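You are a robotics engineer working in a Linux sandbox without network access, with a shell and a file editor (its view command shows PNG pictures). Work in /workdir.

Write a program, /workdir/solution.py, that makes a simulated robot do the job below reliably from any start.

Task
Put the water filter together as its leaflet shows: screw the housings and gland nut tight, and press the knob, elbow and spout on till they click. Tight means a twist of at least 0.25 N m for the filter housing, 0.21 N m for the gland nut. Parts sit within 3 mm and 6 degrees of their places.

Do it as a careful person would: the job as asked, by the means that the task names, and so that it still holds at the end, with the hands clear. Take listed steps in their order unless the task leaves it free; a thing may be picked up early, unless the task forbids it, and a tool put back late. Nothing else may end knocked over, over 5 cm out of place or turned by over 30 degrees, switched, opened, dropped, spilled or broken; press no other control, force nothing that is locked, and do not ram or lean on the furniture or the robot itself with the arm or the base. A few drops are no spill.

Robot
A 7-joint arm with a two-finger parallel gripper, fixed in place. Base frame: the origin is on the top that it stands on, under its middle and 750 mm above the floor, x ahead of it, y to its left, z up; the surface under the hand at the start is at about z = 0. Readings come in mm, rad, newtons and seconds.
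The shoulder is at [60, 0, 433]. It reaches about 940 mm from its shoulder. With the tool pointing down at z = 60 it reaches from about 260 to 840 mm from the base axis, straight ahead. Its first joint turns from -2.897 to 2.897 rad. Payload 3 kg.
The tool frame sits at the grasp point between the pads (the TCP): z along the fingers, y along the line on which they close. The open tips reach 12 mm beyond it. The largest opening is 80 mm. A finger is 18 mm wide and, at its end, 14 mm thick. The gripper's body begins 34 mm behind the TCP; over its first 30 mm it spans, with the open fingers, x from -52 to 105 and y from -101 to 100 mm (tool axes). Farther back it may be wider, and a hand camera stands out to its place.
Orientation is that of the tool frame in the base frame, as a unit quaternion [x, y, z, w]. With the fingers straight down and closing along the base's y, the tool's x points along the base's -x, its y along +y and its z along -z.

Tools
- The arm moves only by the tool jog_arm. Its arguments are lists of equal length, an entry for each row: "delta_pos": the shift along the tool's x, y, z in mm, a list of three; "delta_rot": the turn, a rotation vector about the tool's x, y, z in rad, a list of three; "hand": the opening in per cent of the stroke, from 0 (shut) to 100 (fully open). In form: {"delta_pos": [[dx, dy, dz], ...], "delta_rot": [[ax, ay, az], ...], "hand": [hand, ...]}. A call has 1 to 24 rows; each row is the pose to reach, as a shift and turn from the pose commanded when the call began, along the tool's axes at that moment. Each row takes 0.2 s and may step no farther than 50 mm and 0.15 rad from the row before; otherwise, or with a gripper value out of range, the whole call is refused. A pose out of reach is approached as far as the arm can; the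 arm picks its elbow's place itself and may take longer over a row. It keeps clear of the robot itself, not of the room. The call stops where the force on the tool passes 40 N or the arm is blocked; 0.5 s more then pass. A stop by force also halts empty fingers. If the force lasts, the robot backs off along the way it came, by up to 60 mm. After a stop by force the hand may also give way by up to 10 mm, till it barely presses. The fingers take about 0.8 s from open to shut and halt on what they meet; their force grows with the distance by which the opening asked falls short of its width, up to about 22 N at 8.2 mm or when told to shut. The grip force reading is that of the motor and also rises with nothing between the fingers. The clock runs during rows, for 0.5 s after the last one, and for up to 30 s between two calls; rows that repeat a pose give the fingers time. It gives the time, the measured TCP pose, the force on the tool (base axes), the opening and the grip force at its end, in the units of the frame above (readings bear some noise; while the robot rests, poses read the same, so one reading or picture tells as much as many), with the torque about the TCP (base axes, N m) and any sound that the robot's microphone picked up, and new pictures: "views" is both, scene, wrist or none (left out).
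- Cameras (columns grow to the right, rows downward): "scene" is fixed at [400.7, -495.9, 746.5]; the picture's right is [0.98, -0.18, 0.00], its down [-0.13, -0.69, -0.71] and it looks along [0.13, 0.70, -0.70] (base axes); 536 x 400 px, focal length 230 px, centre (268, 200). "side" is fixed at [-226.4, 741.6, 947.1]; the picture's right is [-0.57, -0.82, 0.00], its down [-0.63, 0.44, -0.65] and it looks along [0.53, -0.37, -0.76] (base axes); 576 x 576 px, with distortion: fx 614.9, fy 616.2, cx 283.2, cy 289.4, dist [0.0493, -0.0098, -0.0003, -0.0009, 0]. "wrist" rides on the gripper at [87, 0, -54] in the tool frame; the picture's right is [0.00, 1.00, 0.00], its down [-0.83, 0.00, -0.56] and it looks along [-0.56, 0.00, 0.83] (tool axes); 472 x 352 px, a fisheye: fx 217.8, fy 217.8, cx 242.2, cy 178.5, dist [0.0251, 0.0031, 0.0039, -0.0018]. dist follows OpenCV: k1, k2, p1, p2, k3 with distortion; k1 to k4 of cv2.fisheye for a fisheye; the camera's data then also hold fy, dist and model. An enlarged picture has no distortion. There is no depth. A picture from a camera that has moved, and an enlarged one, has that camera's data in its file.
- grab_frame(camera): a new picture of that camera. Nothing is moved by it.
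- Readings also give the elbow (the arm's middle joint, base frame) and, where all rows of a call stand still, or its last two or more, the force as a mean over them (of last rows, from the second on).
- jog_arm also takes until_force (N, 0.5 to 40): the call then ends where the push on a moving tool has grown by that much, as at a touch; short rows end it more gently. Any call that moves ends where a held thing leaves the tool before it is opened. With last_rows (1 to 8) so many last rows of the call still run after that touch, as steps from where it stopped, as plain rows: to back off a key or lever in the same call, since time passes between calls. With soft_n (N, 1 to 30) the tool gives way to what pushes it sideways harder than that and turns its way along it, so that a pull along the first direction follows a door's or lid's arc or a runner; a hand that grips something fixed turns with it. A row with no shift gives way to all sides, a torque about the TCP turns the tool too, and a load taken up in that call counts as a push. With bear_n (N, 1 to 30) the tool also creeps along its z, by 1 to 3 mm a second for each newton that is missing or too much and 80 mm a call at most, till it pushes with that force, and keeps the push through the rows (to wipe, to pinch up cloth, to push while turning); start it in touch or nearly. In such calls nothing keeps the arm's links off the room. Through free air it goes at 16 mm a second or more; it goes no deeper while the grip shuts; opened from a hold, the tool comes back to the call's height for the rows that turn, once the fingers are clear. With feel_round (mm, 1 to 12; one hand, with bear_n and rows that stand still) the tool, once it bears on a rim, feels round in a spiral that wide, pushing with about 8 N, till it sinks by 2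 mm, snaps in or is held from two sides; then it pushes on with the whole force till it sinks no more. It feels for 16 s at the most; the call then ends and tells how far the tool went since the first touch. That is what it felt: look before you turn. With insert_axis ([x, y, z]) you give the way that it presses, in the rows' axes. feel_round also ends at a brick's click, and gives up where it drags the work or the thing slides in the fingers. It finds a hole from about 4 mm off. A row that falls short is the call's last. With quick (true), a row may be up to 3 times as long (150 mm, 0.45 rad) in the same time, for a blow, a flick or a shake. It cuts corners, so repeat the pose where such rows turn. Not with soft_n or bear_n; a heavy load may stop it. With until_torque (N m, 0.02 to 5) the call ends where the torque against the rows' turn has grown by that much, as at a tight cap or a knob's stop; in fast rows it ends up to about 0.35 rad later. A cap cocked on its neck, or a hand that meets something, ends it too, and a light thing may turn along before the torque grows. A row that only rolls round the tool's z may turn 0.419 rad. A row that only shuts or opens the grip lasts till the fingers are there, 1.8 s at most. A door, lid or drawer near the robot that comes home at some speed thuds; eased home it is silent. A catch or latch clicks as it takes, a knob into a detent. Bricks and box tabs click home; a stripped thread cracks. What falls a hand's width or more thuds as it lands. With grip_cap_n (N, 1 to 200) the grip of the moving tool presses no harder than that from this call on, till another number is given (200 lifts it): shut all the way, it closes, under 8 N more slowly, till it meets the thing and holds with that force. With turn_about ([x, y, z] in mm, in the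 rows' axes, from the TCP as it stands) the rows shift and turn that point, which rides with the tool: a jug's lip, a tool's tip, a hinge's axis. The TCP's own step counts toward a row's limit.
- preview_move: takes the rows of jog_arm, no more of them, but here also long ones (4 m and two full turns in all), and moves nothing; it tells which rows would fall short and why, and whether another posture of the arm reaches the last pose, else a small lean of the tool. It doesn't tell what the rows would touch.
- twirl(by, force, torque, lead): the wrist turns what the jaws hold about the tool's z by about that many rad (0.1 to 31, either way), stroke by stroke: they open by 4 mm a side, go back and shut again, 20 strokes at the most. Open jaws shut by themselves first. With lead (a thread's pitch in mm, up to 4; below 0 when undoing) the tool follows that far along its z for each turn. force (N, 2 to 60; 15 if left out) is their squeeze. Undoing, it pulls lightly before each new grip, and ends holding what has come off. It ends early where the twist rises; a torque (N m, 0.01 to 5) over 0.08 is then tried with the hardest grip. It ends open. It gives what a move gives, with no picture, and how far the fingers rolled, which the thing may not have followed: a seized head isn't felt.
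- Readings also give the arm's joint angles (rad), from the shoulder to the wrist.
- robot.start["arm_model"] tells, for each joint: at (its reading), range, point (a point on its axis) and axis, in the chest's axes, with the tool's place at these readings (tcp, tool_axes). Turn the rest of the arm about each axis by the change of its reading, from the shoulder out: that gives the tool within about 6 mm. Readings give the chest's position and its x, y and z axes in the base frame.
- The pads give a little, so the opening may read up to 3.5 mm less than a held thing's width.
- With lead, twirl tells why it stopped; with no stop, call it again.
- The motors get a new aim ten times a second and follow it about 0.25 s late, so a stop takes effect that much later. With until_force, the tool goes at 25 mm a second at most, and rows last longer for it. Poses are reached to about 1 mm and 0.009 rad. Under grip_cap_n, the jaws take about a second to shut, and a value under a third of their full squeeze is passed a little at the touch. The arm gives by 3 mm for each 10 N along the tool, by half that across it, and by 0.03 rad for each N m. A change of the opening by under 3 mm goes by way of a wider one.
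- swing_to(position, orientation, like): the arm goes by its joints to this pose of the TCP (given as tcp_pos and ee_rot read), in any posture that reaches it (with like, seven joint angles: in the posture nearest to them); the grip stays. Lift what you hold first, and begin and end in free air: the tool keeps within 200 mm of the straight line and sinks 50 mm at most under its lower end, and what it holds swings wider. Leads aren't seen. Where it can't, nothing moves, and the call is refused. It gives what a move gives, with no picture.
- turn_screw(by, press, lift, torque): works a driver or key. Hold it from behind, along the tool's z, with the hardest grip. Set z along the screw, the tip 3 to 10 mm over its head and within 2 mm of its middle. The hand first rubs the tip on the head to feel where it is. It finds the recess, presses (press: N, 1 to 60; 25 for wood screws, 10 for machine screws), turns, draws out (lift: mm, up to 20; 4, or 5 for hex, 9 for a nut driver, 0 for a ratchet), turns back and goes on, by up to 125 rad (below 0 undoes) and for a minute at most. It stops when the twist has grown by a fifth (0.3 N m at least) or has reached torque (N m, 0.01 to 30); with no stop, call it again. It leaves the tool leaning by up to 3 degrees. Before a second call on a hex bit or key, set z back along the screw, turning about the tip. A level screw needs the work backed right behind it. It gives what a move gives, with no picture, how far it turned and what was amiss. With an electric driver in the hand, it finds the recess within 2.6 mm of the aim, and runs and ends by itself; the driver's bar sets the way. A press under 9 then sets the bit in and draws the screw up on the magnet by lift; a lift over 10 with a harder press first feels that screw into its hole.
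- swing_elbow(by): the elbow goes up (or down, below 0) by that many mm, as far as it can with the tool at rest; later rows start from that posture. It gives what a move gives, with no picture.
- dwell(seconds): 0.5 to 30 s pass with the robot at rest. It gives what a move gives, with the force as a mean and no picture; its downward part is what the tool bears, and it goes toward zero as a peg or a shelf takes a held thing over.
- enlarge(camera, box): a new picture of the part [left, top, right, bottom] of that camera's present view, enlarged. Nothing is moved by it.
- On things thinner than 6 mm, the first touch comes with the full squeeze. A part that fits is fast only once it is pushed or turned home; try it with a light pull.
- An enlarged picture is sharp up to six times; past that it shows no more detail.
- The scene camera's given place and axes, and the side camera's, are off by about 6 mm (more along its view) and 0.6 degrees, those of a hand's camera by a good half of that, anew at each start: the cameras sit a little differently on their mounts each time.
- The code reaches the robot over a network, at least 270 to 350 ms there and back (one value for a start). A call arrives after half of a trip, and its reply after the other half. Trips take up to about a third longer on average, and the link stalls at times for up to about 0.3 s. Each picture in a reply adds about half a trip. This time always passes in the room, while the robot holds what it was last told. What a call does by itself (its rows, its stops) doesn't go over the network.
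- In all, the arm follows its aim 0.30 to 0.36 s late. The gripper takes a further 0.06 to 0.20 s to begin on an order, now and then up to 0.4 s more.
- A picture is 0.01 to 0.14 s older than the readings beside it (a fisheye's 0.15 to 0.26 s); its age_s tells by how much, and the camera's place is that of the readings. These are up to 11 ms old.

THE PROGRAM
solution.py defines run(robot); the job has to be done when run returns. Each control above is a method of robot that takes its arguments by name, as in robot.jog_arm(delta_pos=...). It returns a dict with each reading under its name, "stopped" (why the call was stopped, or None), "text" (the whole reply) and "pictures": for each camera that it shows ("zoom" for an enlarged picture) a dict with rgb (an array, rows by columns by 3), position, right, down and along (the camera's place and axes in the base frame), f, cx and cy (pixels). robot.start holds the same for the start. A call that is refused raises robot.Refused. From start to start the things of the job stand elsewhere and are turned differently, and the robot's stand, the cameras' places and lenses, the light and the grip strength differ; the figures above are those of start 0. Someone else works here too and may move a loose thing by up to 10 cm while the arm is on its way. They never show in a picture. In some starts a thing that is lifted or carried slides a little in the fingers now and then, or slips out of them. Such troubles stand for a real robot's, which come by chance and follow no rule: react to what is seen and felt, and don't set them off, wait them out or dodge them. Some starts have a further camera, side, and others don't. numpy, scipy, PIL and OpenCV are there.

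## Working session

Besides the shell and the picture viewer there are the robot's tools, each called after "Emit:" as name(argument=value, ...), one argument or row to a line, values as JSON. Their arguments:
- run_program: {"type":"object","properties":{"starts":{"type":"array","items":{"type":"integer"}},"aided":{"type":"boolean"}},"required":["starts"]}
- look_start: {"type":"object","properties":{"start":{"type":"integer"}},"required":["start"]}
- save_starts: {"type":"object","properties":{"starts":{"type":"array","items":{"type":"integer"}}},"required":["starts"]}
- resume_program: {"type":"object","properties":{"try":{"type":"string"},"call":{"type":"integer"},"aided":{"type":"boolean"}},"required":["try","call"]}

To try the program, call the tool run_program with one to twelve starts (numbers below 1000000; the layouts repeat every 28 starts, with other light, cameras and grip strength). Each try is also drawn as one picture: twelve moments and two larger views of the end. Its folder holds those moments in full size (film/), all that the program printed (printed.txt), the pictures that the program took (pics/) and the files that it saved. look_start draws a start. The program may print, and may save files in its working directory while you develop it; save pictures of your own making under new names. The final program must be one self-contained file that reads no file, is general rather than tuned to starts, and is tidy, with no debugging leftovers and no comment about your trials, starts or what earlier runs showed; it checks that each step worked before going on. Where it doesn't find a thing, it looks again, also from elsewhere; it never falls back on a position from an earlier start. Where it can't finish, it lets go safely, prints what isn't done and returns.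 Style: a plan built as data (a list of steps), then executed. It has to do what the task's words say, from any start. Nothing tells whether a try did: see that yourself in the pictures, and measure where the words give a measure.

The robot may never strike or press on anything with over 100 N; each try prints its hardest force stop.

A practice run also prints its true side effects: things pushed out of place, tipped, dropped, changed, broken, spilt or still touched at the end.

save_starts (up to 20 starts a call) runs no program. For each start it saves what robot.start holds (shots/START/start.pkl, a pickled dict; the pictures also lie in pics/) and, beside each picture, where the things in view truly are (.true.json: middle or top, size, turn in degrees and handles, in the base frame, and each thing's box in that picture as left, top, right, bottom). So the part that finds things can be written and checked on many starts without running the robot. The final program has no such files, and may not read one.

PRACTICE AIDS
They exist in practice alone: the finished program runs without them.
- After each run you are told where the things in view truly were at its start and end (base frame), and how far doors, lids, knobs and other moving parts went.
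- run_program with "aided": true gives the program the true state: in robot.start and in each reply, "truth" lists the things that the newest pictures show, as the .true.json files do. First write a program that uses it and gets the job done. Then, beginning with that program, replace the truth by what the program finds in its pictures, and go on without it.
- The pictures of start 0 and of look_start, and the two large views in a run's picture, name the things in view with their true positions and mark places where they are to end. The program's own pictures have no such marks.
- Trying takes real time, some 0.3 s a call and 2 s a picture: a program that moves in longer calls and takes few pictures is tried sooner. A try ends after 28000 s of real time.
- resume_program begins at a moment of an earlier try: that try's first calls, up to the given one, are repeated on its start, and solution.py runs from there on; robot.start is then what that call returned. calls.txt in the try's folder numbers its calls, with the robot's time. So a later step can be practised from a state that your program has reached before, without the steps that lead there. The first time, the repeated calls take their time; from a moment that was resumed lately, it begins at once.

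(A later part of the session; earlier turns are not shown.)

```bash
cd /workdir && cat src/47_room.py src/60_scout.py; cat dev/logproxy.py dev/full.py dev/y1.py dev/resume.py from.sh
```

```text
# ---------------------------------------------------------------- what is where

REACH = 900.0
LOST, LIKELY, SURE = 0.15, 0.42, 0.55
TILTS = [np.eye(4), *shift(0, 0, 4) @ turn(headings(6)[:, :3, 0], 25 * DEG)]


class Room:
    """The things of the job, each with the pose at which it was last seen."""

    def __init__(self, parts):
        self.base, self.board, self.leaflet = Thing("filter base", BASE), Thing("board", FULL_BOARD), Thing("leaflet", LEAFLET)
        self.parts = parts
        self.things = [self.base, self.board, self.leaflet] + parts
        self.walls = []
        self.spots = []       # places on the table at which parts have stood

    def move(self, thing, pose):
        for part in self.parts:
            if part.on is thing:
                part.pose = pose @ inverse(thing.pose) @ part.pose
        thing.pose = pose

    def solids(self, *without):
        return [solid for thing in self.things if thing not in without for solid in thing.solids()]

    def in_sight(self, *without):
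        """The solids that can hide something."""
        return STAND + self.solids(*without)

    def obstacles(self, *without):
        return [TABLE] + self.walls + self.solids(*without)

    def floors(self, thing):
        """The solids that the thing may rest on."""
        return [TABLE] + (self.base.solids() + self.board.solids() if thing in self.parts else [])

    def in_reach(self, point):
        return np.linalg.norm((point - SHOULDER)[:2]) < REACH and all(wall.distance(point) > 20 for wall in self.walls)

    def settle(self, thing, pose, views):
        """The best fit near a pose, as (score, pose); a part that is seen from two sides may also prove to be tilted."""
        kind, others = thing.kind, self.in_sight(thing)
        level = fit(kind, pose, views, others)
        fits, middle = [(score(kind, level, views, others), level)], apply(level, kind.middle)
        if thing in self.parts and sum(view.shows(middle) for view in views) > 1:
            for tilt in TILTS if len(views) == 2 and 0.25 < fits[0][0] < 0.75 else TILTS[:1]:
                tilted = fit(kind, shift(middle) @ tilt @ shift(-middle) @ level, views, others, ANY_WAY)
                tilted = fit(kind, tilted, views, others, ANY_WAY, 3)
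                if -3 < clearance(apply(tilted[None], kind.balls[:, :3]), kind.balls[:, 3], self.floors(thing))[0] < 4:
                    fits.append((score(kind, tilted, views, others) - 0.04, tilted))
        return max(fits, key=lambda pair: pair[0])

    def locate(self, carrier, views, widely=False):
        """Set right the pose of the base or the board, going by it and by all that is on it."""
        riders = [part for part in self.parts if part.on is carrier]
        kind = carrier.kind.loaded([(part.kind, inverse(carrier.pose) @ part.pose) for part in riders])
        others, starts = self.in_sight(carrier, *riders), [carrier.pose]
        if widely:
            places = shift([(x, y, 0) for x in range(-100, 101, 10) for y in range(-100, 101, 10)])
            poses = (carrier.pose @ places[:, None] @ turn(Z, np.arange(-25, 26, 5) * DEG)).reshape(-1, 4, 4)
            scores = np.concatenate([rough_scores(kind, some, views) for some in np.array_split(poses, 100)])
            starts += [fit(kind, pose, views, others, reach=10) for pose in poses[np.argsort(-scores)[:5]]]
        fits = [fit(kind, fit(kind, pose, views, others, NEARBY), views, others, NEARBY, 2.5) for pose in starts]
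        scores = [score(kind, pose, views, others) - 0.08 * (k > 0) for k, pose in enumerate(fits)]
        carrier.score = max(scores)
        self.move(carrier, fits[np.argmax(scores)])

    def free(self, thing, pose, decoys):
        """Whether the place is not another part's, the leaflet's or a decoy's."""
        middle = apply(pose, thing.kind.middle)
        rivals = [solid for other in self.parts if other is not thing for solid in other.solids()]
        return thing not in self.parts or (all(solid.distance(middle) > 0 for solid in rivals)
                                           and all(solid.distance(middle) > 8 for solid in self.leaflet.solids())
                                           and all(np.linalg.norm(middle - place) > 25 for place in decoys))

    def search(self, thing, views, within=None, decoys=()):
        """Put the thing at its most likely place in the pictures; tells whether there is one."""
        def best(poses):
            poses = [pose for pose in poses if self.free(thing, pose, decoys)][:8]
            poses += [pose @ end_for_end for pose in poses if thing.kind.symmetric and pose[2, 2] < 0.5]
            fits = [self.settle(thing, pose, views) for pose in poses]
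            return max((pair for pair in fits if pair[0] > LIKELY and self.free(thing, pair[1], decoys)),
                       key=lambda pair: pair[0], default=None)

        end_for_end = about(thing.kind.middle, turn(X, math.pi))
        holders = [] if self.board.pose is None else [self.board.pose @ pose for pose in HOLDERS.get(thing.kind, [])]
        found = best(holders) or best([thing.pose] * (thing.pose is not None) + guesses(
            thing.kind, views, self.in_sight(thing), self.floors(thing), within or self.in_reach))
        thing.score = found[0] if found else 0.0
        if found:
            self.move(thing, found[1])
        return bool(found)

    def search_leaflet(self, views):
        places = shift([(u, v, 0) for u in range(-240, 241, 15) for v in range(200, 370, 12)])
        poses = (self.base.pose @ places[:, None] @ turn(Z, np.arange(-16, 17, 4) * DEG)).reshape(-1, 4, 4)
        views = [view for view in views if view.shows(apply(self.base.pose, (0, 220, 60)), -60)] or views
        scores = np.concatenate([rough_scores(LEAFLET, some, views) for some in np.array_split(poses, 24)])
        self.leaflet.pose = fit(LEAFLET, fit(LEAFLET, poses[scores.argmax()], views, STAND, reach=14), views, STAND)
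        self.walls = [WALL.moved(self.base.pose)]

    def white(self, views):
        """The colour of the base's top."""
        points = apply(self.base.pose, [(u, v, BASE_TOP) for u in range(-170, 171, 20) for v in (-42, 42)])
        tones = [view.read(points[None])[0, view.shows(points) & ~hidden(points, view.eye, STAND + view.hand)] for view in views]
        _, red, blue = np.median(np.concatenate(tones), axis=0)
        return views[0].lens.white * np.exp(np.float32((red, 0, blue)) * 1.05)


# ---------------------------------------------------------------- getting about and looking

LOOKOUTS = [(-0.55, 0, elbow, 0, wrist, -math.pi) for elbow, wrist in ((2.585, 0.68), (2.55, 0.62), (2.62, 0.75))]
BEARINGS = (-134 * DEG, 100 * DEG)
CLUTTER = box((-2000, 2000), (-2000, 2000), (0, 140))      # where things not yet found may stand
MOUNT_SLACK = (4, 4, 8, 0.008, 0.008, 0.008)
DEMANDS = (0.68, 0.68, 0.66, 0.58, 0.4)      # the score that a small part needs from close by, round by round of a search
SMALL = 26.0


class Scout:
    """Moves the empty hand about and keeps the room's model true to the pictures."""

    def __init__(self, arm, room):
        self.arm, self.room = arm, room
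        self.lens = Lens(CAMERA.copy(), np.ones(3, np.float32))
        self.fisheye = arm.robot.start["pictures"]["wrist"]
        self.rng = np.random.default_rng(0)

    def shoot(self, offset, half):
        """An enlarged picture of a square of the hand camera's view, `offset` pixels off its axis."""
        size = np.array(self.fisheye["rgb"].shape[1::-1])
        u, v = np.clip(np.add(offset, (self.fisheye["cx"], self.fisheye["cy"])), half, size - half)
        reply = self.arm.robot.enlarge(camera="wrist", box=[round(a) for a in (u - half, v - half, u + half, v + half)])
        self.arm.listen(reply)
        return View(reply["pictures"]["zoom"], self.lens, self.arm.gap)

    def look(self, point, radius):
        """An enlarged picture of what is within `radius` of a point."""
        local, f = apply(inverse(self.arm.pose @ self.lens.mount), point), self.fisheye["f"]
        half = np.clip(f * math.atan2(radius, np.linalg.norm(local)), 40, 100)
        return self.shoot(f * between(local, Z) * unit(local[:2]), int(half))

    def swing(self, way):
        for joints in way:
            for leg in legs(self.arm.joints, joints):
                if not self.arm.swing(leg):
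                    raise Trouble("the arm was stopped on its way")

    def go(self, joints, extra=()):
        """Take the empty hand to a posture, round the things in the room."""
        way = route(self.arm.joints, joints, self.room.obstacles() + list(extra), hand_balls(self.arm.opening), self.rng)
        if way is None:
            raise Trouble("there is no clear way for the arm")
        self.swing(way)

    def visit(self, point, distance, spins=np.arange(8) * 45, earlier=()):
        """Aim the camera at a point from above, from another side than in earlier views,
        with the hand over anything that may stand around."""
        tilts = turn(headings(8)[:, :3, 0], np.array([[14], [32]]) * DEG).reshape(-1, 1, 4, 4)
        eyes = (shift(point) @ tilts @ turn(Z, np.array(spins) * DEG) @ shift(0, 0, distance) @ DOWN).reshape(-1, 4, 4)
        around = [solid for solid in self.room.in_sight() if solid.distance(point) > 12]
        extra = 12.0 * hidden(eyes[:, :3, 3], point, around, -8.0)
        for view in earlier:
            extra += 12 * np.exp(-(np.linalg.norm(unit(eyes[:, :3, 3] - point) - unit(view.eye - point), axis=-1) / 0.5) ** 2)
        found = stations((eyes @ inverse(CAMERA))[:, None], self.room.obstacles() + [CLUTTER], self.arm.opening, extra)
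        if found:
            self.go(min(found, key=lambda station: station.cost + travel(station.joints[0], self.arm.joints)).joints[0], [CLUTTER])
            self.arm.jog([self.arm.aim])
        return bool(found)

    def survey(self, number):
        """Pictures of everything in reach, taken on a sweep of the first joint."""
        bearings = np.linspace(*BEARINGS, 10 + number % 2)[::1 if self.arm.joints[0] < np.mean(BEARINGS) else -1]
        postures = [np.array([bearing, *LOOKOUTS[number % 3]]) for bearing in bearings]
        raised = np.array([np.clip(self.arm.joints[0], *BEARINGS), *postures[0][1:]])
        if self.room.base.pose is None:
            self.arm.line(shift(0, 0, max(460 - self.arm.pose[2, 3], 0)) @ self.arm.pose, 45)
            self.swing([raised])
        else:
            self.go(raised, [CLUTTER])
        views = []
        for joints in postures:
            self.swing([joints])
            views += [self.shoot((0, -78), 100), self.shoot((0, 8), 84)]
        return views

    def calibrate(self, views):
        """Learn the camera's white and its true place on the hand from the base, seen from several sides."""
        room, base = self.room, self.room.base
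        self.lens.white = room.white(views)
        for view in views:
            view.develop()
        room.search_leaflet(views)
        close, start = [], heading(self.arm.pose[:3, 1]) / DEG
        for spin_by, along, distance in ((0, -110, 250), (90, 110, 330), (180, -110, 330), (270, 110, 250)):
            point = apply(base.pose, (along, 0, BASE_TOP))
            if self.visit(point, distance, start + spin_by + np.array([-25, 0, 25])):
                close.append(self.look(point, 115))
        for reach, some in ((12, close), (6, close), (4, close + views)):
            base.pose = fit(BASE, base.pose, some or views, STAND, reach=reach, mount_slack=MOUNT_SLACK)
        base.score = score(BASE, base.pose, close or views, STAND)

    def take_stock(self):
        """Find the base, then the board and the parts."""
        room = self.room
        for number in range(3):
            views = self.survey(number)
            if room.base.score < SURE and room.search(room.base, views):
                self.calibrate(views)
            if room.base.score < SURE:
                room.base.pose, room.walls, self.lens.mount = None, [], CAMERA.copy()
                continue
            if all([room.search(thing, views) for thing in [room.board] + room.parts if thing.pose is None]):
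                break
        for thing in (room.base, room.board):
            if thing.pose is None:
                raise Trouble(f"the {thing.name} is nowhere to be seen")
        room.board.kind = BOARD
        for part in room.parts:
            part.score = min(part.score, LIKELY if part.kind.size < SMALL or part.kind is SPOUT else 1.0)
        room.spots = [part.middle * (1, 1, 0) for part in room.parts if part.pose is not None and abs(part.pose[2, 3]) < 3]

    def confirm(self, thing, views):
        """Set a thing's place right from close pictures; tells whether the last of them shows it there."""
        others = self.room.in_sight(thing)
        pose = fit(thing.kind, thing.pose, views, others, IN_PLACE)
        thing.score = score(thing.kind, pose, views[-1:], others)
        if thing.score > LIKELY:
            thing.pose, thing.score = pose, 1.0
        return thing.score > LIKELY

    def blind_to(self, thing, view):
        """Whether too little of the thing is in view to judge by."""
        outline = thing.kind.outline
        return view.visible(outline, thing.pose, self.room.in_sight(thing)).sum() < 0.3 * view.samples(outline, thing.pose)[2].sum()

    def views_of(self, place, radius):
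        """Pictures from two sides of what is within `radius` of a place."""
        views = []
        for _ in range(2):
            if self.visit(place, 250 + 0.55 * radius, earlier=views):
                views.append(self.look(place, radius))
        return views

    def inspect(self, part):
        """Search for a part close to its last place; tells whether it is there."""
        room, place, radius = self.room, part.middle, 35 + part.kind.size
        views = self.views_of(place, radius)
        if min(solid.distance(place) for solid in room.board.solids()) < radius / 2:
            room.locate(room.board, views)
        return room.search(part, views, near(place, radius))

    def find(self, part):
        """Make sure of a part whose place is in doubt: look where it was, then around there, then everywhere.
        What does not look right from close by is passed over, unless nothing better turns up."""
        if part.score > SURE:
            return
        last, decoys, seen = None if part.pose is None else part.middle, [], [(0.0, None)]

        def examine():
            decoys.append(part.middle)
            seen.append((min(part.score, LIKELY), part.pose))
            self.inspect(part)
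            seen.append((part.score, part.pose))
            seen.sort(key=lambda pair: -pair[0])

        for number in range(0 if last is not None else 2, len(DEMANDS)):
            demand = min(DEMANDS[number], 1.0 if part.kind.size < SMALL else SURE)
            if number == 0:
                examine()
            else:
                views, within = (self.views_of(last, 200), near(last, 200)) if number == 1 else (self.survey(number), None)
                for _ in range(3):
                    if seen[0][0] <= demand and self.room.search(part, views, within, decoys):
                        examine()
            if seen[0][0] > demand:
                part.pose, part.score = seen[0][1], 1.0
                return
        part.pose, part.score = None, 0.0
        raise Trouble(f"the {part.name} is nowhere to be seen")

    def track_down(self, carrier):
        """Find the base or the board anew, though it may have been moved."""
        self.room.locate(carrier, self.views_of(carrier.middle, 220), widely=True)

    def locate(self, carrier, view):
        """Set right the pose of the base or the board from a picture, and go in search of it if it is not there."""
        self.room.locate(carrier, [view])
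        if carrier.score < LOST:
            self.track_down(carrier)


def near(place, radius):
    return lambda point: np.linalg.norm((point - place)[:2]) < 1.15 * radius


# ======== DEV: logging proxy
import pickle, sys, time, traceback
np.set_printoptions(precision=2, suppress=True, linewidth=220)
OUT = None
def log(*a):
    global OUT
    if OUT is None: OUT = open('out.txt', 'w')
    print(*a, file=OUT); OUT.flush()
KEYS = ('time_s','tcp_pos','ee_rot','wrist_force','moment','finger_gap','grasp_force','joint angles','elbow','chest position','chest axes')
class Proxy:
    def __init__(s, robot):
        s._r = robot; s.start = robot.start; s.Refused = robot.Refused; s.n = 0; s.truth = robot.start.get('truth'); s.last = robot.start
    def __getattr__(s, name):
        fn = getattr(s._r, name)
        def call(**kw):
            short = {k: (np.round(v, 2).tolist() if isinstance(v, (list, float)) else v) for k, v in kw.items() if k not in ('delta_pos', 'delta_rot', 'hand', 'orientation', 'like')}
            if 'hand' in kw: short = dict(n=len(kw['hand']), d=np.round(kw['delta_pos'][-1], 1).tolist(), r=np.round(kw['delta_rot'][-1], 3).tolist(), h=round(kw['hand'][-1] * .8, 1), **short)
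            s.n += 1
            if s.n > globals().get('DEV', {}).get('calls', 1000): raise RuntimeError('dev: call budget')
            try: r = fn(**kw)
            except s.Refused as e:
                log(f'  #{s.n} {name} {short} REFUSED {e}'); raise
            if 'truth' in r: s.truth = r['truth']
            if 'tcp_pos' in r:
                s.last = r
                extra = [l[:150] for l in r['text'].split('\n') if l.split(':')[0] not in KEYS + ('mean force',) and 'joints allow a turn' not in l and not l.startswith('stopped')]
                st = str(r['stopped'] or '').replace('the force on the tool changed by as much as was asked', 'TOUCH').replace("; the commanded pose now lies on the row's line, as far along as the tool got", '').replace('stopped in ', '')
                f = lambda v: ','.join('%g' % x for x in v)
                log(f"  #{s.n} {name[:5]} {' '.join(f'{k}={f(v) if isinstance(v, list) else v}' for k, v in short.items() if k != 'position')} > t{r['time_s']:.0f} p {f(r['tcp_pos'])} F {f(r['wrist_force'])} M {f(r['moment'])} g {r['finger_gap']} q {f(np.round(r['joint angles'], 2))}", st, extra or '')
            elif 'heard' in r.get('text', ''): log('  pic', [l for l in r['text'].split('\n') if 'heard' in l])
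            return r
        return call


# ======== DEV: hooks round the real program
def S(T): return 'None' if T is None else f'({T[0,3]:.1f},{T[1,3]:.1f},{T[2,3]:.1f} y{heading(T[:3,0])/DEG:.0f} t{between(T[:3,2],Z)/DEG:.1f})'
DEV = {}
def truth_error(th, pose=None):
    pose = th.pose if pose is None else pose
    T = DEV['r'].truth
    if pose is None or not T: return '?'
    c = apply(pose, (8.5, 0, 20) if th.kind is ELBOW else (32.4, 0, 76) if th.kind is SPOUT else th.kind.middle)
    ts = [t for t in T if th.name.rstrip(' 123') in t['name']]
    if not ts: return '?'
    t = min(ts, key=lambda t: np.linalg.norm(c - t['centre'])); return f"err {(c - t['centre']).round(1).tolist()} tilt {t['tilt']}"
def hook(cls, name, after=None, before=None):
    old = getattr(cls, name)
    def new(self, *a, **k):
        state = before(self, *a, **k) if before else None
        t0 = time.process_time(); out = old(self, *a, **k)
        if after: after(self, out, state, time.process_time() - t0, *a, **k)
        return out
    setattr(cls, name, new)
def keep(self, v, state, dt, *a):
    f = DEV['f']
    with open('looks.pkl', 'ab') as o:
        pickle.dump(dict(n=DEV['r'].n, png=cv2.imencode('.png', v.rgb)[1], f=v.f, centre=v.centre, tool=v.tool, pose=f.arm.pose, gap=f.arm.gap, joints=f.arm.joints, lens=(v.lens.mount, v.lens.white),
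                         things=[(t.name, t.pose, t.score, t.on and t.on.name) for t in f.room.things], held=f.held and f.held.name, grip=f.grip, truth=DEV['r'].truth, step=DEV.get('step'), spots=f.room.spots), o)
hook(Scout, 'shoot', keep)
def lean_of(h): return round(math.degrees(math.acos(np.clip(-h.tool[2, 2], -1, 1))))
hook(Fitter, 'prepare', lambda s, c, _, dt, p, seat: log(f'PREP {p.name} at {S(p.pose)} {truth_error(p)} cost {c.cost:.0f} lean {lean_of(c.hold)} w{c.hold.width} to {c.goal.seat.on or "table"} cpu {dt:.0f}'))
hook(Scout, 'confirm', lambda s, ok, p0, dt, th, v: log(f'CONF #{DEV["r"].n} {th.name} {ok} s{th.score:.2f} moved {np.linalg.norm(th.middle - p0):.1f} {S(th.pose)} {truth_error(th)}'), lambda s, th, v: th.middle)
hook(Room, 'search', lambda s, ok, _, dt, th, v, *a: log(f'SRCH #{DEV["r"].n} {th.name} {ok} s{th.score:.2f} {S(th.pose)} {truth_error(th)} views {len(v)} cpu {dt:.1f}'))
hook(Room, 'locate', lambda s, o, p0, dt, th, v, **k: log(f'LOCA #{DEV["r"].n} {th.name} {k or ""} s{th.score:.2f} by {(th.pose[:2, 3] - p0[:2, 3]).round(1)} {(heading(th.pose[:3, 0]) - heading(p0[:3, 0])) / DEG:.2f} riders ' + ' '.join(truth_error(p)[4:-7] for p in s.parts if p.on is th and p.kind is RING)), lambda s, th, v, **k: th.pose)
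hook(Fitter, 'stroke', lambda s, a, _, dt, b, ax, sp, th, tw: (DEV.update(turned=DEV.get('turned', 0) + a), is_tight(tw, th) and (log(f'TIGHT after {DEV.pop("turned") / math.tau:.2f} turns, twists {np.round(tw[-14:], 2).tolist()}'))))
hook(Fitter, 'close_on', lambda s, ok, _, dt, p, h: log(f'GRIP {p.name} {ok} gap {s.arm.gap} of {h.width} force {DEV["r"].last["grasp_force"]}'))
def after_sight(s, pose, st, dt, *a):
    d = st[0] @ inverse(s.grip); d = inverse(s.grip) @ st[0]; p = s.held
    foot = apply(inverse(s.grip), (0, 0, 0)) - apply(inverse(st[0]), (0, 0, 0))
    log(f'SIGHT #{DEV["r"].n} {p.name} foot moved {foot.round(1)} turned {(rotvec(d) / DEG).round(1)} {truth_error(p)} (before {truth_error(p, s.arm.pose @ inverse(st[0]))}) base moved {(s.room.base.pose[:2, 3] - st[1][:2, 3]).round(1)} goal {S(pose)}')
hook(Fitter, 'sight', after_sight, lambda s, *a: (s.grip, s.room.base.pose))
hook(Fitter, 'lower', lambda s, ok, n0, dt, pose, seat: log(f'LOWER {s.held.name} {ok} calls {DEV["r"].n - n0} d {(s.held.pose[:3, 3] - pose[:3, 3]).round(1)} {truth_error(s.held)}'), lambda *a: DEV['r'].n)
_strokes = choose_strokes
def choose_strokes(*a):
    s = _strokes(*a); log('STROKES', s and (lean_of(s[0]), round(s[1].cost), s[2])); return s
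_carry_out = carry_out
def carry_out(fitter, step, part):
    if DEV.get('only') and not any(k in step.part for k in DEV['only']): return
    DEV['step'] = step.part; log(f'STEP {step.part} #{DEV["r"].n} t{DEV["r"].last["time_s"]:.0f} cpu {time.process_time():.0f}'); return _carry_out(fitter, step, part)
hook(Fitter, '__init__', lambda s, *a: DEV.update(f=s))
def watch_truth(self, out, st, dt, reply):
    T, f = reply.get('truth'), DEV.get('f')
    if not T or not f: return
    T = [t for t in T if not any(k in t['name'] for k in ('base', 'leaflet', 'board'))]
    old = DEV.setdefault('T', [dict(t) for t in T])
    if len(old) == len(T):
        for o, t in zip(old, T):
            near = np.linalg.norm(np.array(t['centre']) - f.arm.pose[:3, 3]) < 130 and DEV.get('step', '').rstrip(' 123') in t['name']
            if np.linalg.norm(np.array(o['centre']) - t['centre']) > 2.5 or near:
                if not near: log(f'MOVED #{DEV["r"].n} {t["name"]} {o["centre"]} -> {t["centre"]} tilt {t["tilt"]} tcp {f.arm.pose[:3, 3].round()}')
                o.update(t)
hook(Arm, 'read', watch_truth)
_print = print
def print(*a, **k):
    if 'file' in k: return _print(*a, **k)
    log('PRINT', *a); _print(*a)
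_run = run
def run(robot):
    DEV['r'] = r = Proxy(robot)
    try: _run(r)
    except Exception: log('CRASH', traceback.format_exc()); _print('CRASH')
    log(f'END t{r.last["time_s"]:.0f} cpu {time.process_time():.0f}')
    b = DEV['f'].room.base.pose
    for t in r.truth or []: log('FINAL', t['name'], apply(inverse(b), t['centre']).round(1), t['tilt'], round(t['yaw'] - heading(b[:3, 0]) / DEG) % 360)
def run(robot):
    DEV['r'] = r = Proxy(robot); arm = Arm(r); arm.opening = 0.0
    tool = arm.pose.copy(); tool[:3, 3] = (162.7, -329.7, 44)
    level = spin(heading(tool[:3, 1]) - math.pi / 2)
    def tr(): return [(t['centre'], t['tilt']) for t in r.truth if 'elbow' in t['name'] or 'board' in t['name']]
    for b in (-6, -4, -2, 0, 2, 4, 6):
        row = []
        for a in (-6, -4, -2, 0, 2, 4, 6):
            top = shift(level @ (a, b, 19)) @ tool
            arm.jog([up(top[2, 3] - arm.aim[2, 3], arm.aim)] * 2 + stride(up(top[2, 3] - arm.aim[2, 3], arm.aim), top, 6) + [top])
            arm.line(up(-14, top), 2.5, until_force=4)
            row.append(round(arm.pose[2, 3] - 44))
        log('MAP', b, row, tr())


# ======== DEV: go on from a look of an earlier try
def restore(fitter, d):
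    room = fitter.room; by = {t.name: t for t in room.things}
    for nm, p, s, on in d['things']: by[nm].pose, by[nm].score, by[nm].on = p, s, by.get(on)
    room.walls, room.spots, room.board.kind = [WALL.moved(room.base.pose)], d['spots'], BOARD
    fitter.scout.lens.mount, fitter.scout.lens.white = d['lens']
    fitter.held, fitter.grip, fitter.taken_at = by.get(d['held']), d['grip'], fitter.arm.pose
    fitter.arm.opening = 0.0 if fitter.held else fitter.arm.gap
    fitter.width = fitter.arm.gap + 1
    return by
def run(robot):
    DEV['r'] = r = Proxy(robot)
    r.start = dict(robot.start, pictures={'wrist': dict(DEV['state']['fish'], rgb=np.zeros((352, 472, 3)))})
    parts = [Thing(step.part, step.kind) for step in PLAN]
    fitter = Fitter(r, parts)
    try: experiment(fitter, restore(fitter, DEV['state']), {s.part: s for s in PLAN})
    except Exception: log('CRASH', traceback.format_exc()); _print('CRASH')
    log(f'END t{r.last["time_s"]:.0f} cpu {time.process_time():.0f}')
    b = fitter.room.base.pose
    for t in r.truth or []: log('FINAL', t['name'], apply(inverse(b), t['centre']).round(1), t['tilt'], round(t['yaw'] - heading(b[:3, 0]) / DEG) % 360)
#!/bin/bash
# from.sh RUN START LOOKCALL dev/experiment.py : build a program that goes on from the state at that look (use resume_program with a jog call before it)
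cd /workdir
python3 - $1 $2 $3 <<'P'
import sys,pickle,glob,base64
run,start,n=sys.argv[1],int(sys.argv[2]),int(sys.argv[3])
with open(glob.glob(f'/workdir/runs/*{run}_start{start}/looks.pkl')[0],'rb') as f:
    while (d:=pickle.load(f))['n']<n: pass
print('state at',d['n'],d['step'],d['held'])
w=pickle.load(open(f'/workdir/shots/{start%28}/start.pkl','rb'))['pictures']['wrist']
d={k:d[k] for k in ('things','spots','lens','held','grip')}; d['fish']={k:w[k] for k in ('f','cx','cy')}
open('tmp/state.py','w').write(f"\nimport base64\nDEV['state'] = pickle.loads(base64.b64decode({base64.b64encode(pickle.dumps(d))!r}))\n")
P
./build.sh dev/full.py tmp/state.py dev/resume.py $4
```

```bash
cd /workdir && cat lg.sh calls.sh; W=170 ./lg.sh 033 0 | awk '/STEP valve spindle/{p=1} p' | grep -v FINAL | head -90
```

```text
#!/bin/bash
# lg.sh RUN START [from-regex] [to-regex] ; A=1 shows the calls too
f=$(ls -d /workdir/runs/*$1_start$2)/out.txt
sed -n "/${3:-.}/,/${4:-ZZZZ}/p" $f | if [ -z "$A" ]; then grep -v '^  '; else cat; fi | sed 's/filter //;s/seal //;s/cartridge/cart/;s/valve //;s/swivel //;s/inlet //;s/gland //;s/, /,/g;s/until_//;s/r=0,0,0 //;s/-0,/0,/g' | cut -c1-${W:-190}
#!/bin/bash
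# calls.sh RUN START FROM TO : log lines between two call numbers (Q=1 keeps joints)
f=$(ls -d /workdir/runs/*$1_start$2)/out.txt
awk -v a=$3 -v b=$4 '/^  #/{n=substr($1,2)+0} n>=a&&n<=b' $f | sed 's/filter //;s/seal //;s/cartridge/cart/;s/valve //;s/swivel //;s/inlet //;s/gland //;s/, /,/g;s/until_//;s/-0,/0,/g;s/r=0,0,-\?0 //;s/jog_a //' | if [ -z "$Q" ]; then sed 's/ q [-0-9.,]*//'; else cat; fi | cut -c1-${W:-200}
```

```bash
cd /workdir && W=170 ./lg.sh 033 0 "STEP valve spindle" | grep -v FINAL | head -100
```

```text
STEP spindle #359 t953 cpu 41
SRCH #367 spindle True s0.83 (167.0,-245.6,-0.0 y0 t0.0) err [-1.0,-0.6,-0.0] tilt 0 views 2 cpu 0.5
PREP spindle at (167.0,-245.6,-0.0 y0 t0.0) err [-1.0,-0.6,-0.0] tilt 0 cost 11 lean 0 w7 to base cpu 1
CONF #372 spindle True s1.00 moved 0.5 (166.8,-246.0,-0.0 y90 t0.0) err [-1.2,-1.0,-0.0] tilt 0
CONF #375 spindle True s1.00 moved 0.7 (167.0,-245.3,-0.0 y90 t0.0) err [-1.0,-0.3,-0.0] tilt 0
GRIP spindle True gap 6.5 of 7 force 21.8
LOCA #382 base  s0.27 by [ 0.4 -0.3] 0.01 riders [-0.4,-1.3,0.0] [-1.1,-0.3,0.0] [0.1,-0.3,0.0]
SIGHT #382 spindle foot moved [0. 0. 0.] turned [0. 0. 0.] err [-0.4,0.2,-0.4] tilt 0 (before err [-0.4,0.2,-0.4] tilt 0) base moved [ 0.4 -0.3] goal (238.3,118.7,32.0 y-
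LOWER spindle False calls 72 d [ 6.8  4.2 15.9] err [0.1,-0.3,-2.1] tilt 0
LOCA #457 base  s0.26 by [-0.2 -0.1] 0.05 riders [-0.6,-1.3,0.0] [-1.4,-0.3,0.0] [-0.1,-0.3,0.0]
SIGHT #457 spindle foot moved [0. 0. 0.] turned [0. 0. 0.] err [0.0,-0.4,-1.5] tilt 0 (before err [0.0,-0.4,-1.5] tilt 0) base moved [-0.2 -0.1] goal (238.2,118.6,32.0 y-
LOWER spindle True calls 2 d [-0.1  0.6 -1.7] err [0.1,0.1,-1.7] tilt 0
LOCA #462 base  s0.27 by [-0.   0.3] 0.06 riders [-0.8,-1.0,0.0] [-1.4,-0.0,0.0] [-0.0,-0.0,0.0]
CONF #462 spindle True s1.00 moved 0.3 (238.1,119.1,32.0 y-90 t0.0) err [0.1,0.1,0.0] tilt 0
STEP nut #462 t1138 cpu 44
SRCH #474 nut True s0.87 (89.5,-143.8,-0.0 y0 t0.0) err [-0.5,-0.8,-0.0] tilt 0 views 2 cpu 0.5
PREP nut at (89.5,-143.8,-0.0 y0 t0.0) err [-0.5,-0.8,-0.0] tilt 0 cost 20 lean 42 w30.6 to base cpu 0
CONF #479 nut True s1.00 moved 0.3 (89.4,-144.1,-0.0 y-100 t0.0) err [-0.6,-1.1,-0.0] tilt 0
GRIP nut True gap 30.2 of 30.6 force 21.7
LOCA #488 base  s0.15 by [-0.7 -0.6] 0.24 riders [-1.9,-1.7,0.0] [-2.2,-0.6,0.0] [-0.5,-0.6,0.0]
SIGHT #488 nut foot moved [0. 0. 0.] turned [0. 0. 0.] err [0.5,-0.1,-0.5] tilt 0 (before err [0.5,-0.1,-0.5] tilt 0) base moved [-0.7 -0.6] goal (238.2,118.1,43.4 y-49 t
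LOWER nut True calls 2 d [-0.   0.7 -0.1] err [0.2,-0.2,0.3] tilt 0
LOCA #493 base  s0.32 by [ 0.5 -0.2] -0.58 riders [-0.4,-1.9,0.0] [-0.5,-0.9,0.0] [-0.6,-0.9,0.0]
CONF #493 nut True s1.00 moved 0.4 (237.5,117.8,43.4 y-90 t0.0) err [-0.5,-1.2,0.4] tilt 0
STROKES (36,11,0.45)
MOVED #540 white cart [265.0,360.0,91.0] -> [263.0,358.0,91.0] tilt 0 tcp [238. 119.  53.]
TIGHT after 4.01 turns,twists [0.04,-0.1,-0.06,0.1,0.28,0.3,0.29,0.17,0.13,0.02,0.11,0.33,0.26,0.27]
LOCA #670 base  s0.37 by [-0.6 -0.4] -0.08 riders [-0.9,-1.2,0.0] [-1.1,-1.2,0.0] [-0.4,-1.2,0.0]
STEP knob #670 t1620 cpu 49
LOCA #678 board  s0.45 by [1.7 0.3] -0.10 riders 
SRCH #678 knob True s0.88 (376.8,-194.9,10.0 y0 t0.0) err [-0.2,0.1,-1.0] tilt 0 views 2 cpu 0.7
PREP knob at (376.8,-194.9,10.0 y0 t0.0) err [-0.2,0.1,-1.0] tilt 0 cost 19 lean 30 w28 to base cpu 1
CONF #683 knob True s1.00 moved 0.3 (376.6,-195.1,10.0 y30 t0.0) err [-0.4,-0.1,-1.0] tilt 0
CONF #686 knob True s1.00 moved 0.1 (376.7,-195.1,10.0 y30 t0.0) err [-0.3,-0.1,-1.0] tilt 0
GRIP knob True gap 26.8 of 28 force 21.8
LOCA #692 base  s0.41 by [0.3 0.6] -0.19 riders [-0.3,-0.6,0.0] [-0.7,-0.6,0.0] [-0.2,-0.6,0.0]
SIGHT #692 knob foot moved [0. 0. 0.] turned [0. 0. 0.] err [0.3,-0.4,-0.6] tilt 0 (before err [0.3,-0.4,-0.6] tilt 0) base moved [0.3 0.6] goal (236.3,118.5,64.0 y130 t0
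LOWER knob True calls 5 d [ 0.9 -0.7 -0.5] err [0.2,-1.1,-0.5] tilt 0
LOCA #701 base  s0.42 by [ 0.2 -0.4] 0.00 riders [-0.1,-1.1,0.0] [-0.5,-1.1,0.0] [-0.0,-1.1,0.0]
STEP elbow #701 t1677 cpu 52
LOCA #709 board  s0.55 by [-2.6  1. ] -0.35 riders 
SRCH #709 elbow True s0.75 (396.3,-50.9,18.0 y141 t90.0) err [-0.9,-1.2,-0.0] tilt 90 views 2 cpu 0.1
PREP elbow at (396.3,-50.9,18.0 y141 t90.0) err [-0.9,-1.2,-0.0] tilt 90 cost 54 lean 45 w33 to board cpu 11
CONF #717 elbow True s1.00 moved 0.3 (396.5,-50.8,18.0 y141 t90.0) err [-0.6,-1.1,-0.0] tilt 90
CONF #720 elbow True s1.00 moved 0.3 (396.2,-50.9,18.0 y141 t90.0) err [-0.9,-1.2,0.0] tilt 90
GRIP elbow True gap 32.3 of 33 force 22.2
LOCA #727 board  s0.52 by [0.  0.3] -0.33 riders 
SIGHT #727 elbow foot moved [0. 0. 0.] turned [0. 0. 0.] err [0.4,-0.3,1.3] tilt 0 (before err [0.4,-0.3,1.3] tilt 0) base moved [0. 0.] goal (443.1,-69.7,10.0 y106 t0.0)
LOWER elbow False calls 72 d [ 9.2  2.5 17.9] err [-0.1,-0.1,0.9] tilt 1
LOCA #802 board  s0.51 by [-0.3  0.1] -0.09 riders 
SIGHT #802 elbow foot moved [0. 0. 0.] turned [0. 0. 0.] err [-0.3,0.3,1.7] tilt 1 (before err [-0.3,0.3,1.7] tilt 1) base moved [0. 0.] goal (442.9,-69.8,10.0 y106 t0.0)
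LOWER elbow True calls 2 d [0.6 0.2 1.6] err [0.2,-0.4,1.6] tilt 1
LOCA #813 board  s0.66 by [ 0.3 -0.8] 0.47 riders 
SRCH #813 elbow True s0.76 (443.0,-69.7,10.0 y108 t0.0) err [-0.6,-0.6,0.0] tilt 1 views 2 cpu 0.1
PREP elbow at (443.0,-69.7,10.0 y108 t0.0) err [-0.6,-0.6,0.0] tilt 1 cost 11 lean 35 w16 to base cpu 2
CONF #818 elbow True s1.00 moved 0.6 (443.1,-69.1,10.0 y107 t0.0) err [-0.5,-0.0,0.0] tilt 1
CONF #821 elbow False s0.17 moved 0.0 (443.1,-69.1,10.0 y107 t0.0) err [-0.5,-0.0,0.0] tilt 1
LOCA #831 board  s0.55 by [-0.1  0.2] -0.34 riders 
SRCH #831 elbow True s0.75 (442.9,-69.9,10.0 y107 t0.0) err [-0.6,-0.7,0.0] tilt 1 views 2 cpu 0.2
PREP elbow at (442.9,-69.9,10.0 y107 t0.0) err [-0.6,-0.7,0.0] tilt 1 cost 12 lean 35 w16 to base cpu 1
CONF #836 elbow True s1.00 moved 0.4 (443.1,-69.5,10.0 y107 t0.0) err [-0.4,-0.4,0.0] tilt 1
CONF #839 elbow False s0.17 moved 0.0 (443.1,-69.5,10.0 y107 t0.0) err [-0.4,-0.4,0.0] tilt 1
LOCA #849 board  s0.57 by [-0.2  0.3] -0.12 riders 
SRCH #849 elbow True s0.75 (442.9,-69.7,10.0 y107 t0.0) err [-0.6,-0.6,0.0] tilt 1 views 2 cpu 0.1
PREP elbow at (442.9,-69.7,10.0 y107 t0.0) err [-0.6,-0.6,0.0] tilt 1 cost 15 lean 35 w16 to base cpu 2
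CONF #854 elbow True s1.00 moved 0.4 (443.1,-69.3,10.0 y107 t0.0) err [-0.4,-0.2,0.0] tilt 1
CONF #857 elbow False s0.17 moved 0.0 (443.1,-69.3,10.0 y107 t0.0) err [-0.4,-0.2,0.0] tilt 1
LOCA #867 board  s0.55 by [ 0.1 -0.2] 0.13 riders 
SRCH #867 elbow True s0.75 (442.7,-69.7,10.0 y107 t0.0) err [-0.8,-0.6,0.0] tilt 1 views 2 cpu 0.1
PREP elbow at (442.7,-69.7,10.0 y107 t0.0) err [-0.8,-0.6,0.0] tilt 1 cost 15 lean 25 w16 to base cpu 5
CONF #872 elbow True s1.00 moved 0.3 (443.1,-69.5,10.0 y108 t0.0) err [-0.5,-0.4,0.0] tilt 1
CONF #875 elbow False s0.36 moved 0.0 (443.1,-69.5,10.0 y108 t0.0) err [-0.5,-0.4,0.0] tilt 1
LOCA #884 board  s0.57 by [ 0.4 -0.8] 0.56 riders 
SRCH #884 elbow True s0.73 (442.9,-69.5,10.0 y107 t0.0) err [-0.7,-0.4,0.0] tilt 1 views 2 cpu 0.2
PREP elbow at (442.9,-69.5,10.0 y107 t0.0) err [-0.7,-0.4,0.0] tilt 1 cost 15 lean 35 w16 to base cpu 8
CONF #889 elbow True s1.00 moved 0.3 (443.1,-69.6,10.0 y107 t0.0) err [-0.4,-0.5,0.0] tilt 1
CONF #892 elbow False s0.17 moved 0.0 (443.1,-69.6,10.0 y107 t0.0) err [-0.4,-0.5,0.0] tilt 1
LOCA #901 board  s0.57 by [-0.1  0.2] -0.08 riders 
SRCH #901 elbow True s0.74 (443.0,-69.4,10.0 y108 t0.0) err [-0.6,-0.3,0.0] tilt 1 views 2 cpu 0.3
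PREP elbow at (443.0,-69.4,10.0 y108 t0.0) err [-0.6,-0.3,0.0] tilt 1 cost 15 lean 35 w16 to base cpu 1
CONF #906 elbow True s1.00 moved 0.4 (443.3,-69.2,10.0 y107 t0.0) err [-0.2,-0.1,0.0] tilt 1
CONF #909 elbow False s0.19 moved 0.0 (443.3,-69.2,10.0 y107 t0.0) err [-0.2,-0.1,0.0] tilt 1
PRINT elbow: the inlet elbow could not be gripped
LOCA #920 base {'widely': True} s0.65 by [-0.9  0.1] 0.15 riders [-1.2,-1.0,0.0] [-1.5,-1.0,0.0] [-0.8,-1.0,0.0]
LOCA #926 board {'widely': True} s0.63 by [ 0.8 -0.7] 0.30 riders 
LOCA #932 board  s0.55 by [-0.4  0.8] -0.48 riders 
SRCH #932 elbow True s0.78 (442.8,-69.4,10.0 y107 t0.0) err [-0.7,-0.3,0.0] tilt 1 views 2 cpu 0.1
PREP elbow at (442.8,-69.4,10.0 y107 t0.0) err [-0.7,-0.3,0.0] tilt 1 cost 14 lean 35 w16 to base cpu 4
CONF #938 elbow True s1.00 moved 0.3 (443.1,-69.2,10.0 y107 t0.0) err [-0.5,-0.1,0.0] tilt 1
CONF #941 elbow False s0.17 moved 0.0 (443.1,-69.2,10.0 y107 t0.0) err [-0.5,-0.1,0.0] tilt 1
LOCA #952 board  s0.56 by [-0.1 -0.4] 0.29 riders 
SRCH #952 elbow True s0.73 (443.1,-69.5,10.0 y108 t0.0) err [-0.4,-0.4,0.0] tilt 1 views 2 cpu 0.3
PREP elbow at (443.1,-69.5,10.0 y108 t0.0) err [-0.4,-0.4,0.0] tilt 1 cost 14 lean 35 w16 to base cpu 3
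CONF #959 elbow True s1.00 moved 0.3 (443.1,-69.3,10.0 y107 t0.0) err [-0.4,-0.2,0.0] tilt 1
CONF #962 elbow False s0.17 moved 0.0 (443.1,-69.3,10.0 y107 t0.0) err [-0.4,-0.2,0.0] tilt 1
LOCA #971 board  s0.55 by [-0.2  0.6] -0.25 riders 
SRCH #971 elbow True s0.79 (442.9,-69.5,10.0 y108 t0.0) err [-0.7,-0.4,0.0] tilt 1 views 2 cpu 0.1
PREP elbow at (442.9,-69.5,10.0 y108 t0.0) err [-0.7,-0.4,0.0] tilt 1 cost 14 lean 25 w16 to base cpu 7
CONF #975 elbow True s1.00 moved 0.4 (443.2,-69.2,10.0 y107 t0.0) err [-0.3,-0.1,0.0] tilt 1
CONF #978 elbow False s0.36 moved 0.0 (443.2,-69.2,10.0 y107 t0.0) err [-0.3,-0.1,0.0] tilt 1
```

```bash
cd /workdir && W=150 ./calls.sh 033 0 380 404; echo ...; W=150 ./calls.sh 033 0 455 461; echo; W=150 ./calls.sh 033 0 726 740; echo ...;  W=150 ./calls.sh 033 0 800 805
```

```text
  #380 n=3 d=-43.6,-28.3,28.9 r=0.009,-0.146,0.084 h=0.0 > t999 p 239,118.7,127.3 F 0.1,0.1,0.4 M 0.01,0.02,0.01 g 6.5  
  #381 n=3 d=0.6,0,22.3 h=0.0 force=5 > t1001 p 240.2,119.5,106.8 F -0.1,0.8,-0.7 M 0,-0.05,0.01 g 6.5  
LOCA #382 base  s0.27 by [ 0.4 -0.3] 0.01 riders [-0.4,-1.3,0.0] [-1.1,-0.3,0.0] [0.1,-0.3,0.0]
SIGHT #382 spindle foot moved [0. 0. 0.] turned [0. 0. 0.] err [-0.4,0.2,-0.4] tilt 0 (before err [-0.4,0.2,-0.4] tilt 0) base moved [ 0.4 -0.3] goal 
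  #383 n=2 d=0.2,0.5,7 r=0,0,-0.001 h=0.0 > t1003 p 239.5,120.7,99.8 F -0.3,-0.4,-0.4 M -0.02,-0.02,0.02 g 6.5  
  #384 n=14 d=0,0,33.5 h=0.0 force=4 > t1005 p 239.4,119.2,85.9 F -0.2,0.5,0.5 M 0.01,-0.01,-0.02 g 6.5 row 8: TOUCH 
  #385 n=3 d=1.6,0,-3.5 h=0.0 force=7 > t1007 p 241,119.6,89.9 F 0,0.2,-1 M -0.01,0,0 g 6.5  
  #386 n=10 d=0,0,23.2 h=0.0 force=4 > t1008 p 241.3,119.6,87.1 F -0.2,-1.2,-0.1 M 0,0,0.01 g 6.5 row 4: TOUCH 
  #387 n=3 d=-3.2,0,-3.5 h=0.0 force=7 > t1010 p 238.2,117.7,89.6 F -0.5,0,0.6 M 0,-0.04,0 g 6.5  
  #388 n=10 d=0,0,24.4 h=0.0 force=4 > t1012 p 238.4,118.2,86.1 F 2.2,2.7,-1.8 M 0.11,-0.05,0.03 g 6.5 row 4: TOUCH 
  #389 n=3 d=2.4,-1.3,-3.5 h=0.0 force=7 > t1013 p 239.1,121.1,89.2 F -0.2,0.3,-0.4 M 0,0.02,-0.05 g 6.5  
  #390 n=10 d=0,0,23.4 h=0.0 force=4 > t1015 p 239.2,121.3,86.9 F 0.5,-0.4,1.6 M 0.01,0.01,0 g 6.5 row 4: TOUCH 
  #391 n=3 d=0,2.7,-3.5 h=0.0 force=7 > t1017 p 240.6,119,90.7 F 0.2,0.5,-0.2 M -0.03,0.01,-0.03 g 6.5  
  #392 n=10 d=0,0,24.2 h=0.0 force=4 > t1018 p 241.1,117.8,86.9 F 0.1,0.3,0.2 M 0,0.02,0 g 6.5 row 4: TOUCH 
  #393 n=3 d=-1.6,-2.7,-3.5 h=0.0 force=7 > t1020 p 238.3,120.4,90.7 F 0.2,0.5,-0.1 M -0.01,0.01,-0.02 g 6.5  
  #394 n=10 d=0,0,24.2 h=0.0 force=4 > t1021 p 238.7,119.7,85.8 F -0.1,-1,-0.4 M -0.03,0.01,0.06 g 6.5 row 4: TOUCH 
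  #395 n=3 d=0,2.7,-3.5 h=0.0 force=7 > t1023 p 239.9,118.1,89.7 F -0.8,-0.1,-0.8 M -0.01,0.01,0 g 6.5  
  #396 n=10 d=0,0,23.1 h=0.0 force=4 > t1025 p 240.3,117.2,86.9 F 0.2,-0.1,1.2 M -0.02,0.02,0 g 6.5 row 3: TOUCH 
  #397 n=4 d=4,-1.4,-3.5 h=0.0 force=7 > t1026 p 241.7,120.6,89.6 F 0.1,0.1,-0.1 M -0.02,0,0.03 g 6.5  
  #398 n=10 d=0,0,24.2 h=0.0 force=4 > t1028 p 242.1,120.6,86.8 F 0.3,-0.3,1.1 M -0.01,-0.01,0.01 g 6.5 row 4: TOUCH 
  #399 n=4 d=-6.4,0,-3.5 h=0.0 force=7 > t1030 p 235.8,117.3,91.3 F 0.1,0.1,0.2 M 0.01,-0.05,0.02 g 6.5  
  #400 n=10 d=0,0,24.1 h=0.0 force=4 > t1031 p 236.3,117.3,86.8 F 0.8,0.1,0.8 M -0.02,0.02,0 g 6.5 row 4: TOUCH 
  #401 n=4 d=5.6,-1.3,-3.5 h=0.0 force=7 > t1033 p 239.6,120.8,90.4 F -0.2,0.6,0.1 M -0.01,0.02,-0.01 g 6.5  
  #402 n=10 d=0,0,24.1 h=0.0 force=4 > t1035 p 241,122,86.8 F -0.2,0.2,0.7 M -0.03,-0.03,0.02 g 6.5 row 4: TOUCH 
  #403 n=3 d=0,2.7,-3.5 h=0.0 force=7 > t1036 p 241.4,119.6,90.3 F 0.4,-0.6,-0.8 M 0.02,0,0.03 g 6.5  
  #404 n=10 d=0,0,24.1 h=0.0 force=4 > t1038 p 242,119.5,86.7 F 0.8,0.4,0.5 M -0.02,-0.01,-0.07 g 6.5 row 4: TOUCH 
...
  #455 n=6 d=0,0,-21.6 h=0.0 > t1127 p 245.7,123.8,105.8 F -0.2,0.4,0.3 M -0.02,0,-0.05 g 6.5  
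  #456 n=2 d=-8,0,0 h=0.0 force=5 > t1129 p 239.6,119.9,105.7 F -0.4,0.1,0.4 M 0.02,0.03,-0.01 g 6.5  
LOCA #457 base  s0.26 by [-0.2 -0.1] 0.05 riders [-0.6,-1.3,0.0] [-1.4,-0.3,0.0] [-0.1,-0.3,0.0]
SIGHT #457 spindle foot moved [0. 0. 0.] turned [0. 0. 0.] err [0.0,-0.4,-1.5] tilt 0 (before err [0.0,-0.4,-1.5] tilt 0) base moved [-0.2 -0.1] goal 
  #458 n=2 d=-0.1,0,7 h=0.0 > t1131 p 239.6,119.7,99.2 F 0.3,0.4,-0.4 M -0.02,0,0 g 6.5  
  #459 n=14 d=0,0,33.5 h=0.0 force=4 > t1135 p 238.6,119.4,67.5 F 1.1,-0.9,0.3 M -0.04,-0.02,0 g 6.5  
LOWER spindle True calls 2 d [-0.1  0.6 -1.7] err [0.1,0.1,-1.7] tilt 0
  #460 n=1 d=0,0,0 h=20.0 > t1136 p 238.5,119.4,67.5 F -0.5,0,0.2 M -0.03,0.01,0.03 g 20.4  
  #461 n=6 d=0,0,-60 h=20.0 > t1138 p 240.1,119.2,124.9 F 0.8,0.4,0.5 M 0.01,-0.02,-0.02 g 20.4  
LOCA #462 base  s0.27 by [-0.   0.3] 0.06 riders [-0.8,-1.0,0.0] [-1.4,-0.0,0.0] [-0.0,-0.0,0.0]
CONF #462 spindle True s1.00 moved 0.3 (238.1,119.1,32.0 y-90 t0.0) err [0.1,0.1,0.0] tilt 0
STEP nut #462 t1138 cpu 44

  #726 n=4 d=17.9,0,18.2 h=0.0 force=5 > t1744 p 447.2,-59.2,76.1 F -0.2,-0.6,-1.8 M 0.01,0.01,0.03 g 32.3  
LOCA #727 board  s0.52 by [0.  0.3] -0.33 riders 
SIGHT #727 elbow foot moved [0. 0. 0.] turned [0. 0. 0.] err [0.4,-0.3,1.3] tilt 0 (before err [0.4,-0.3,1.3] tilt 0) base moved [0. 0.] goal (443.1,-
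  #728 n=2 d=5.1,0.4,4.7 r=0.004,0,0.004 h=0.0 > t1746 p 446.9,-60.2,69.8 F 0.3,-0.6,0.2 M -0.01,-0.01,0.01 g 32.3  
  #729 n=13 d=21.9,0,22 h=0.0 force=4 > t1748 p 447.1,-59.3,59.1 F 0.5,0.2,0.9 M 0.02,0.01,-0.01 g 32.3 row 7: TOUCH 
  #730 n=3 d=-1.4,0,-3.6 h=0.0 force=7 > t1750 p 448.5,-58.6,63.1 F -0.4,0,-0.7 M -0.01,-0.03,-0.02 g 32.3  
  #731 n=10 d=16.9,0,16.8 h=0.0 force=4 > t1751 p 449.5,-58.7,59.9 F 0.4,0.7,1.3 M 0,0.02,0 g 32.3 row 4: TOUCH 
  #732 n=3 d=-4.7,0,-0.2 h=0.0 force=7 > t1753 p 446.7,-60.3,63.5 F -0.5,-0.2,-0.3 M 0.05,-0.03,-0.04 g 32.3  
  #733 n=10 d=17.4,0,17.3 h=0.0 force=4 > t1755 p 446.1,-60.3,59.9 F 0,0.1,0.5 M 0.01,0.01,-0.03 g 32.3 row 4: TOUCH 
  #734 n=3 d=-0.8,-1.4,-4.2 h=0.0 force=7 > t1756 p 449.9,-57.6,62.8 F 0.3,0.1,-0.2 M 0.02,0.03,-0.01 g 32.3  
  #735 n=10 d=17.4,0,17.4 h=0.0 force=4 > t1758 p 448.2,-58.7,58.7 F 0.1,-0.7,0.2 M -0.01,-0.01,0.01 g 32.3 row 4: TOUCH 
  #736 n=3 d=-2.5,2.7,-2.5 h=0.0 force=7 > t1760 p 449.2,-60.6,62.4 F -0.4,0.4,-0.4 M -0.03,0,-0.04 g 32.3  
  #737 n=10 d=16.6,0,16.6 h=0.0 force=4 > t1761 p 449.2,-60.7,59.7 F 0.4,0.3,0.8 M -0.01,-0.01,0.01 g 32.3 row 3: TOUCH 
  #738 n=3 d=-3.6,-2.7,-1.3 h=0.0 force=7 > t1763 p 446.1,-58.2,63.4 F -0.4,0.1,-0.3 M 0.01,0.04,0 g 32.3  
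  #739 n=10 d=17.2,0,17.2 h=0.0 force=4 > t1764 p 445.7,-57.5,59.6 F 1,-1.2,1 M -0.02,0,0.04 g 32.3 row 4: TOUCH 
  #740 n=3 d=-2.5,2.7,-2.5 h=0.0 force=7 > t1766 p 447,-60.4,63.3 F -1,0,0.1 M -0.01,-0.02,0.01 g 32.3  
...
  #800 n=5 d=-12.1,0,-12.1 h=0.0 > t1869 p 455.9,-55.9,77.4 F 0.1,0,-0.3 M 0,0.02,0.02 g 32.3  
  #801 n=2 d=-5.7,0,5.6 h=0.0 force=5 > t1870 p 448.5,-57.7,77.5 F 0.3,-0.4,0.2 M 0.02,-0.04,0.03 g 32.3  
LOCA #802 board  s0.51 by [-0.3  0.1] -0.09 riders 
SIGHT #802 elbow foot moved [0. 0. 0.] turned [0. 0. 0.] err [-0.3,0.3,1.7] tilt 1 (before err [-0.3,0.3,1.7] tilt 1) base moved [0. 0.] goal (442.9,-
  #803 n=2 d=4.8,0,5.1 r=0.001,0,0.001 h=0.0 > t1873 p 447,-59.7,70.1 F -1.2,-0.5,0.2 M -0.03,-0.04,-0.07 g 32.3  
  #804 n=13 d=21.9,0,22 h=0.0 force=4 > t1876 p 448,-59.4,43.4 F 0.8,0.1,1.5 M -0.01,0.01,0.03 g 32.3 row 13: TOUCH 
LOWER elbow True calls 2 d [0.6 0.2 1.6] err [0.2,-0.4,1.6] tilt 1
  #805 n=1 d=0,0,0 h=46.0 > t1878 p 448,-59.4,43.3 F -0.4,-0.2,0.5 M -0.01,0.01,0.02 g 46.4  
```

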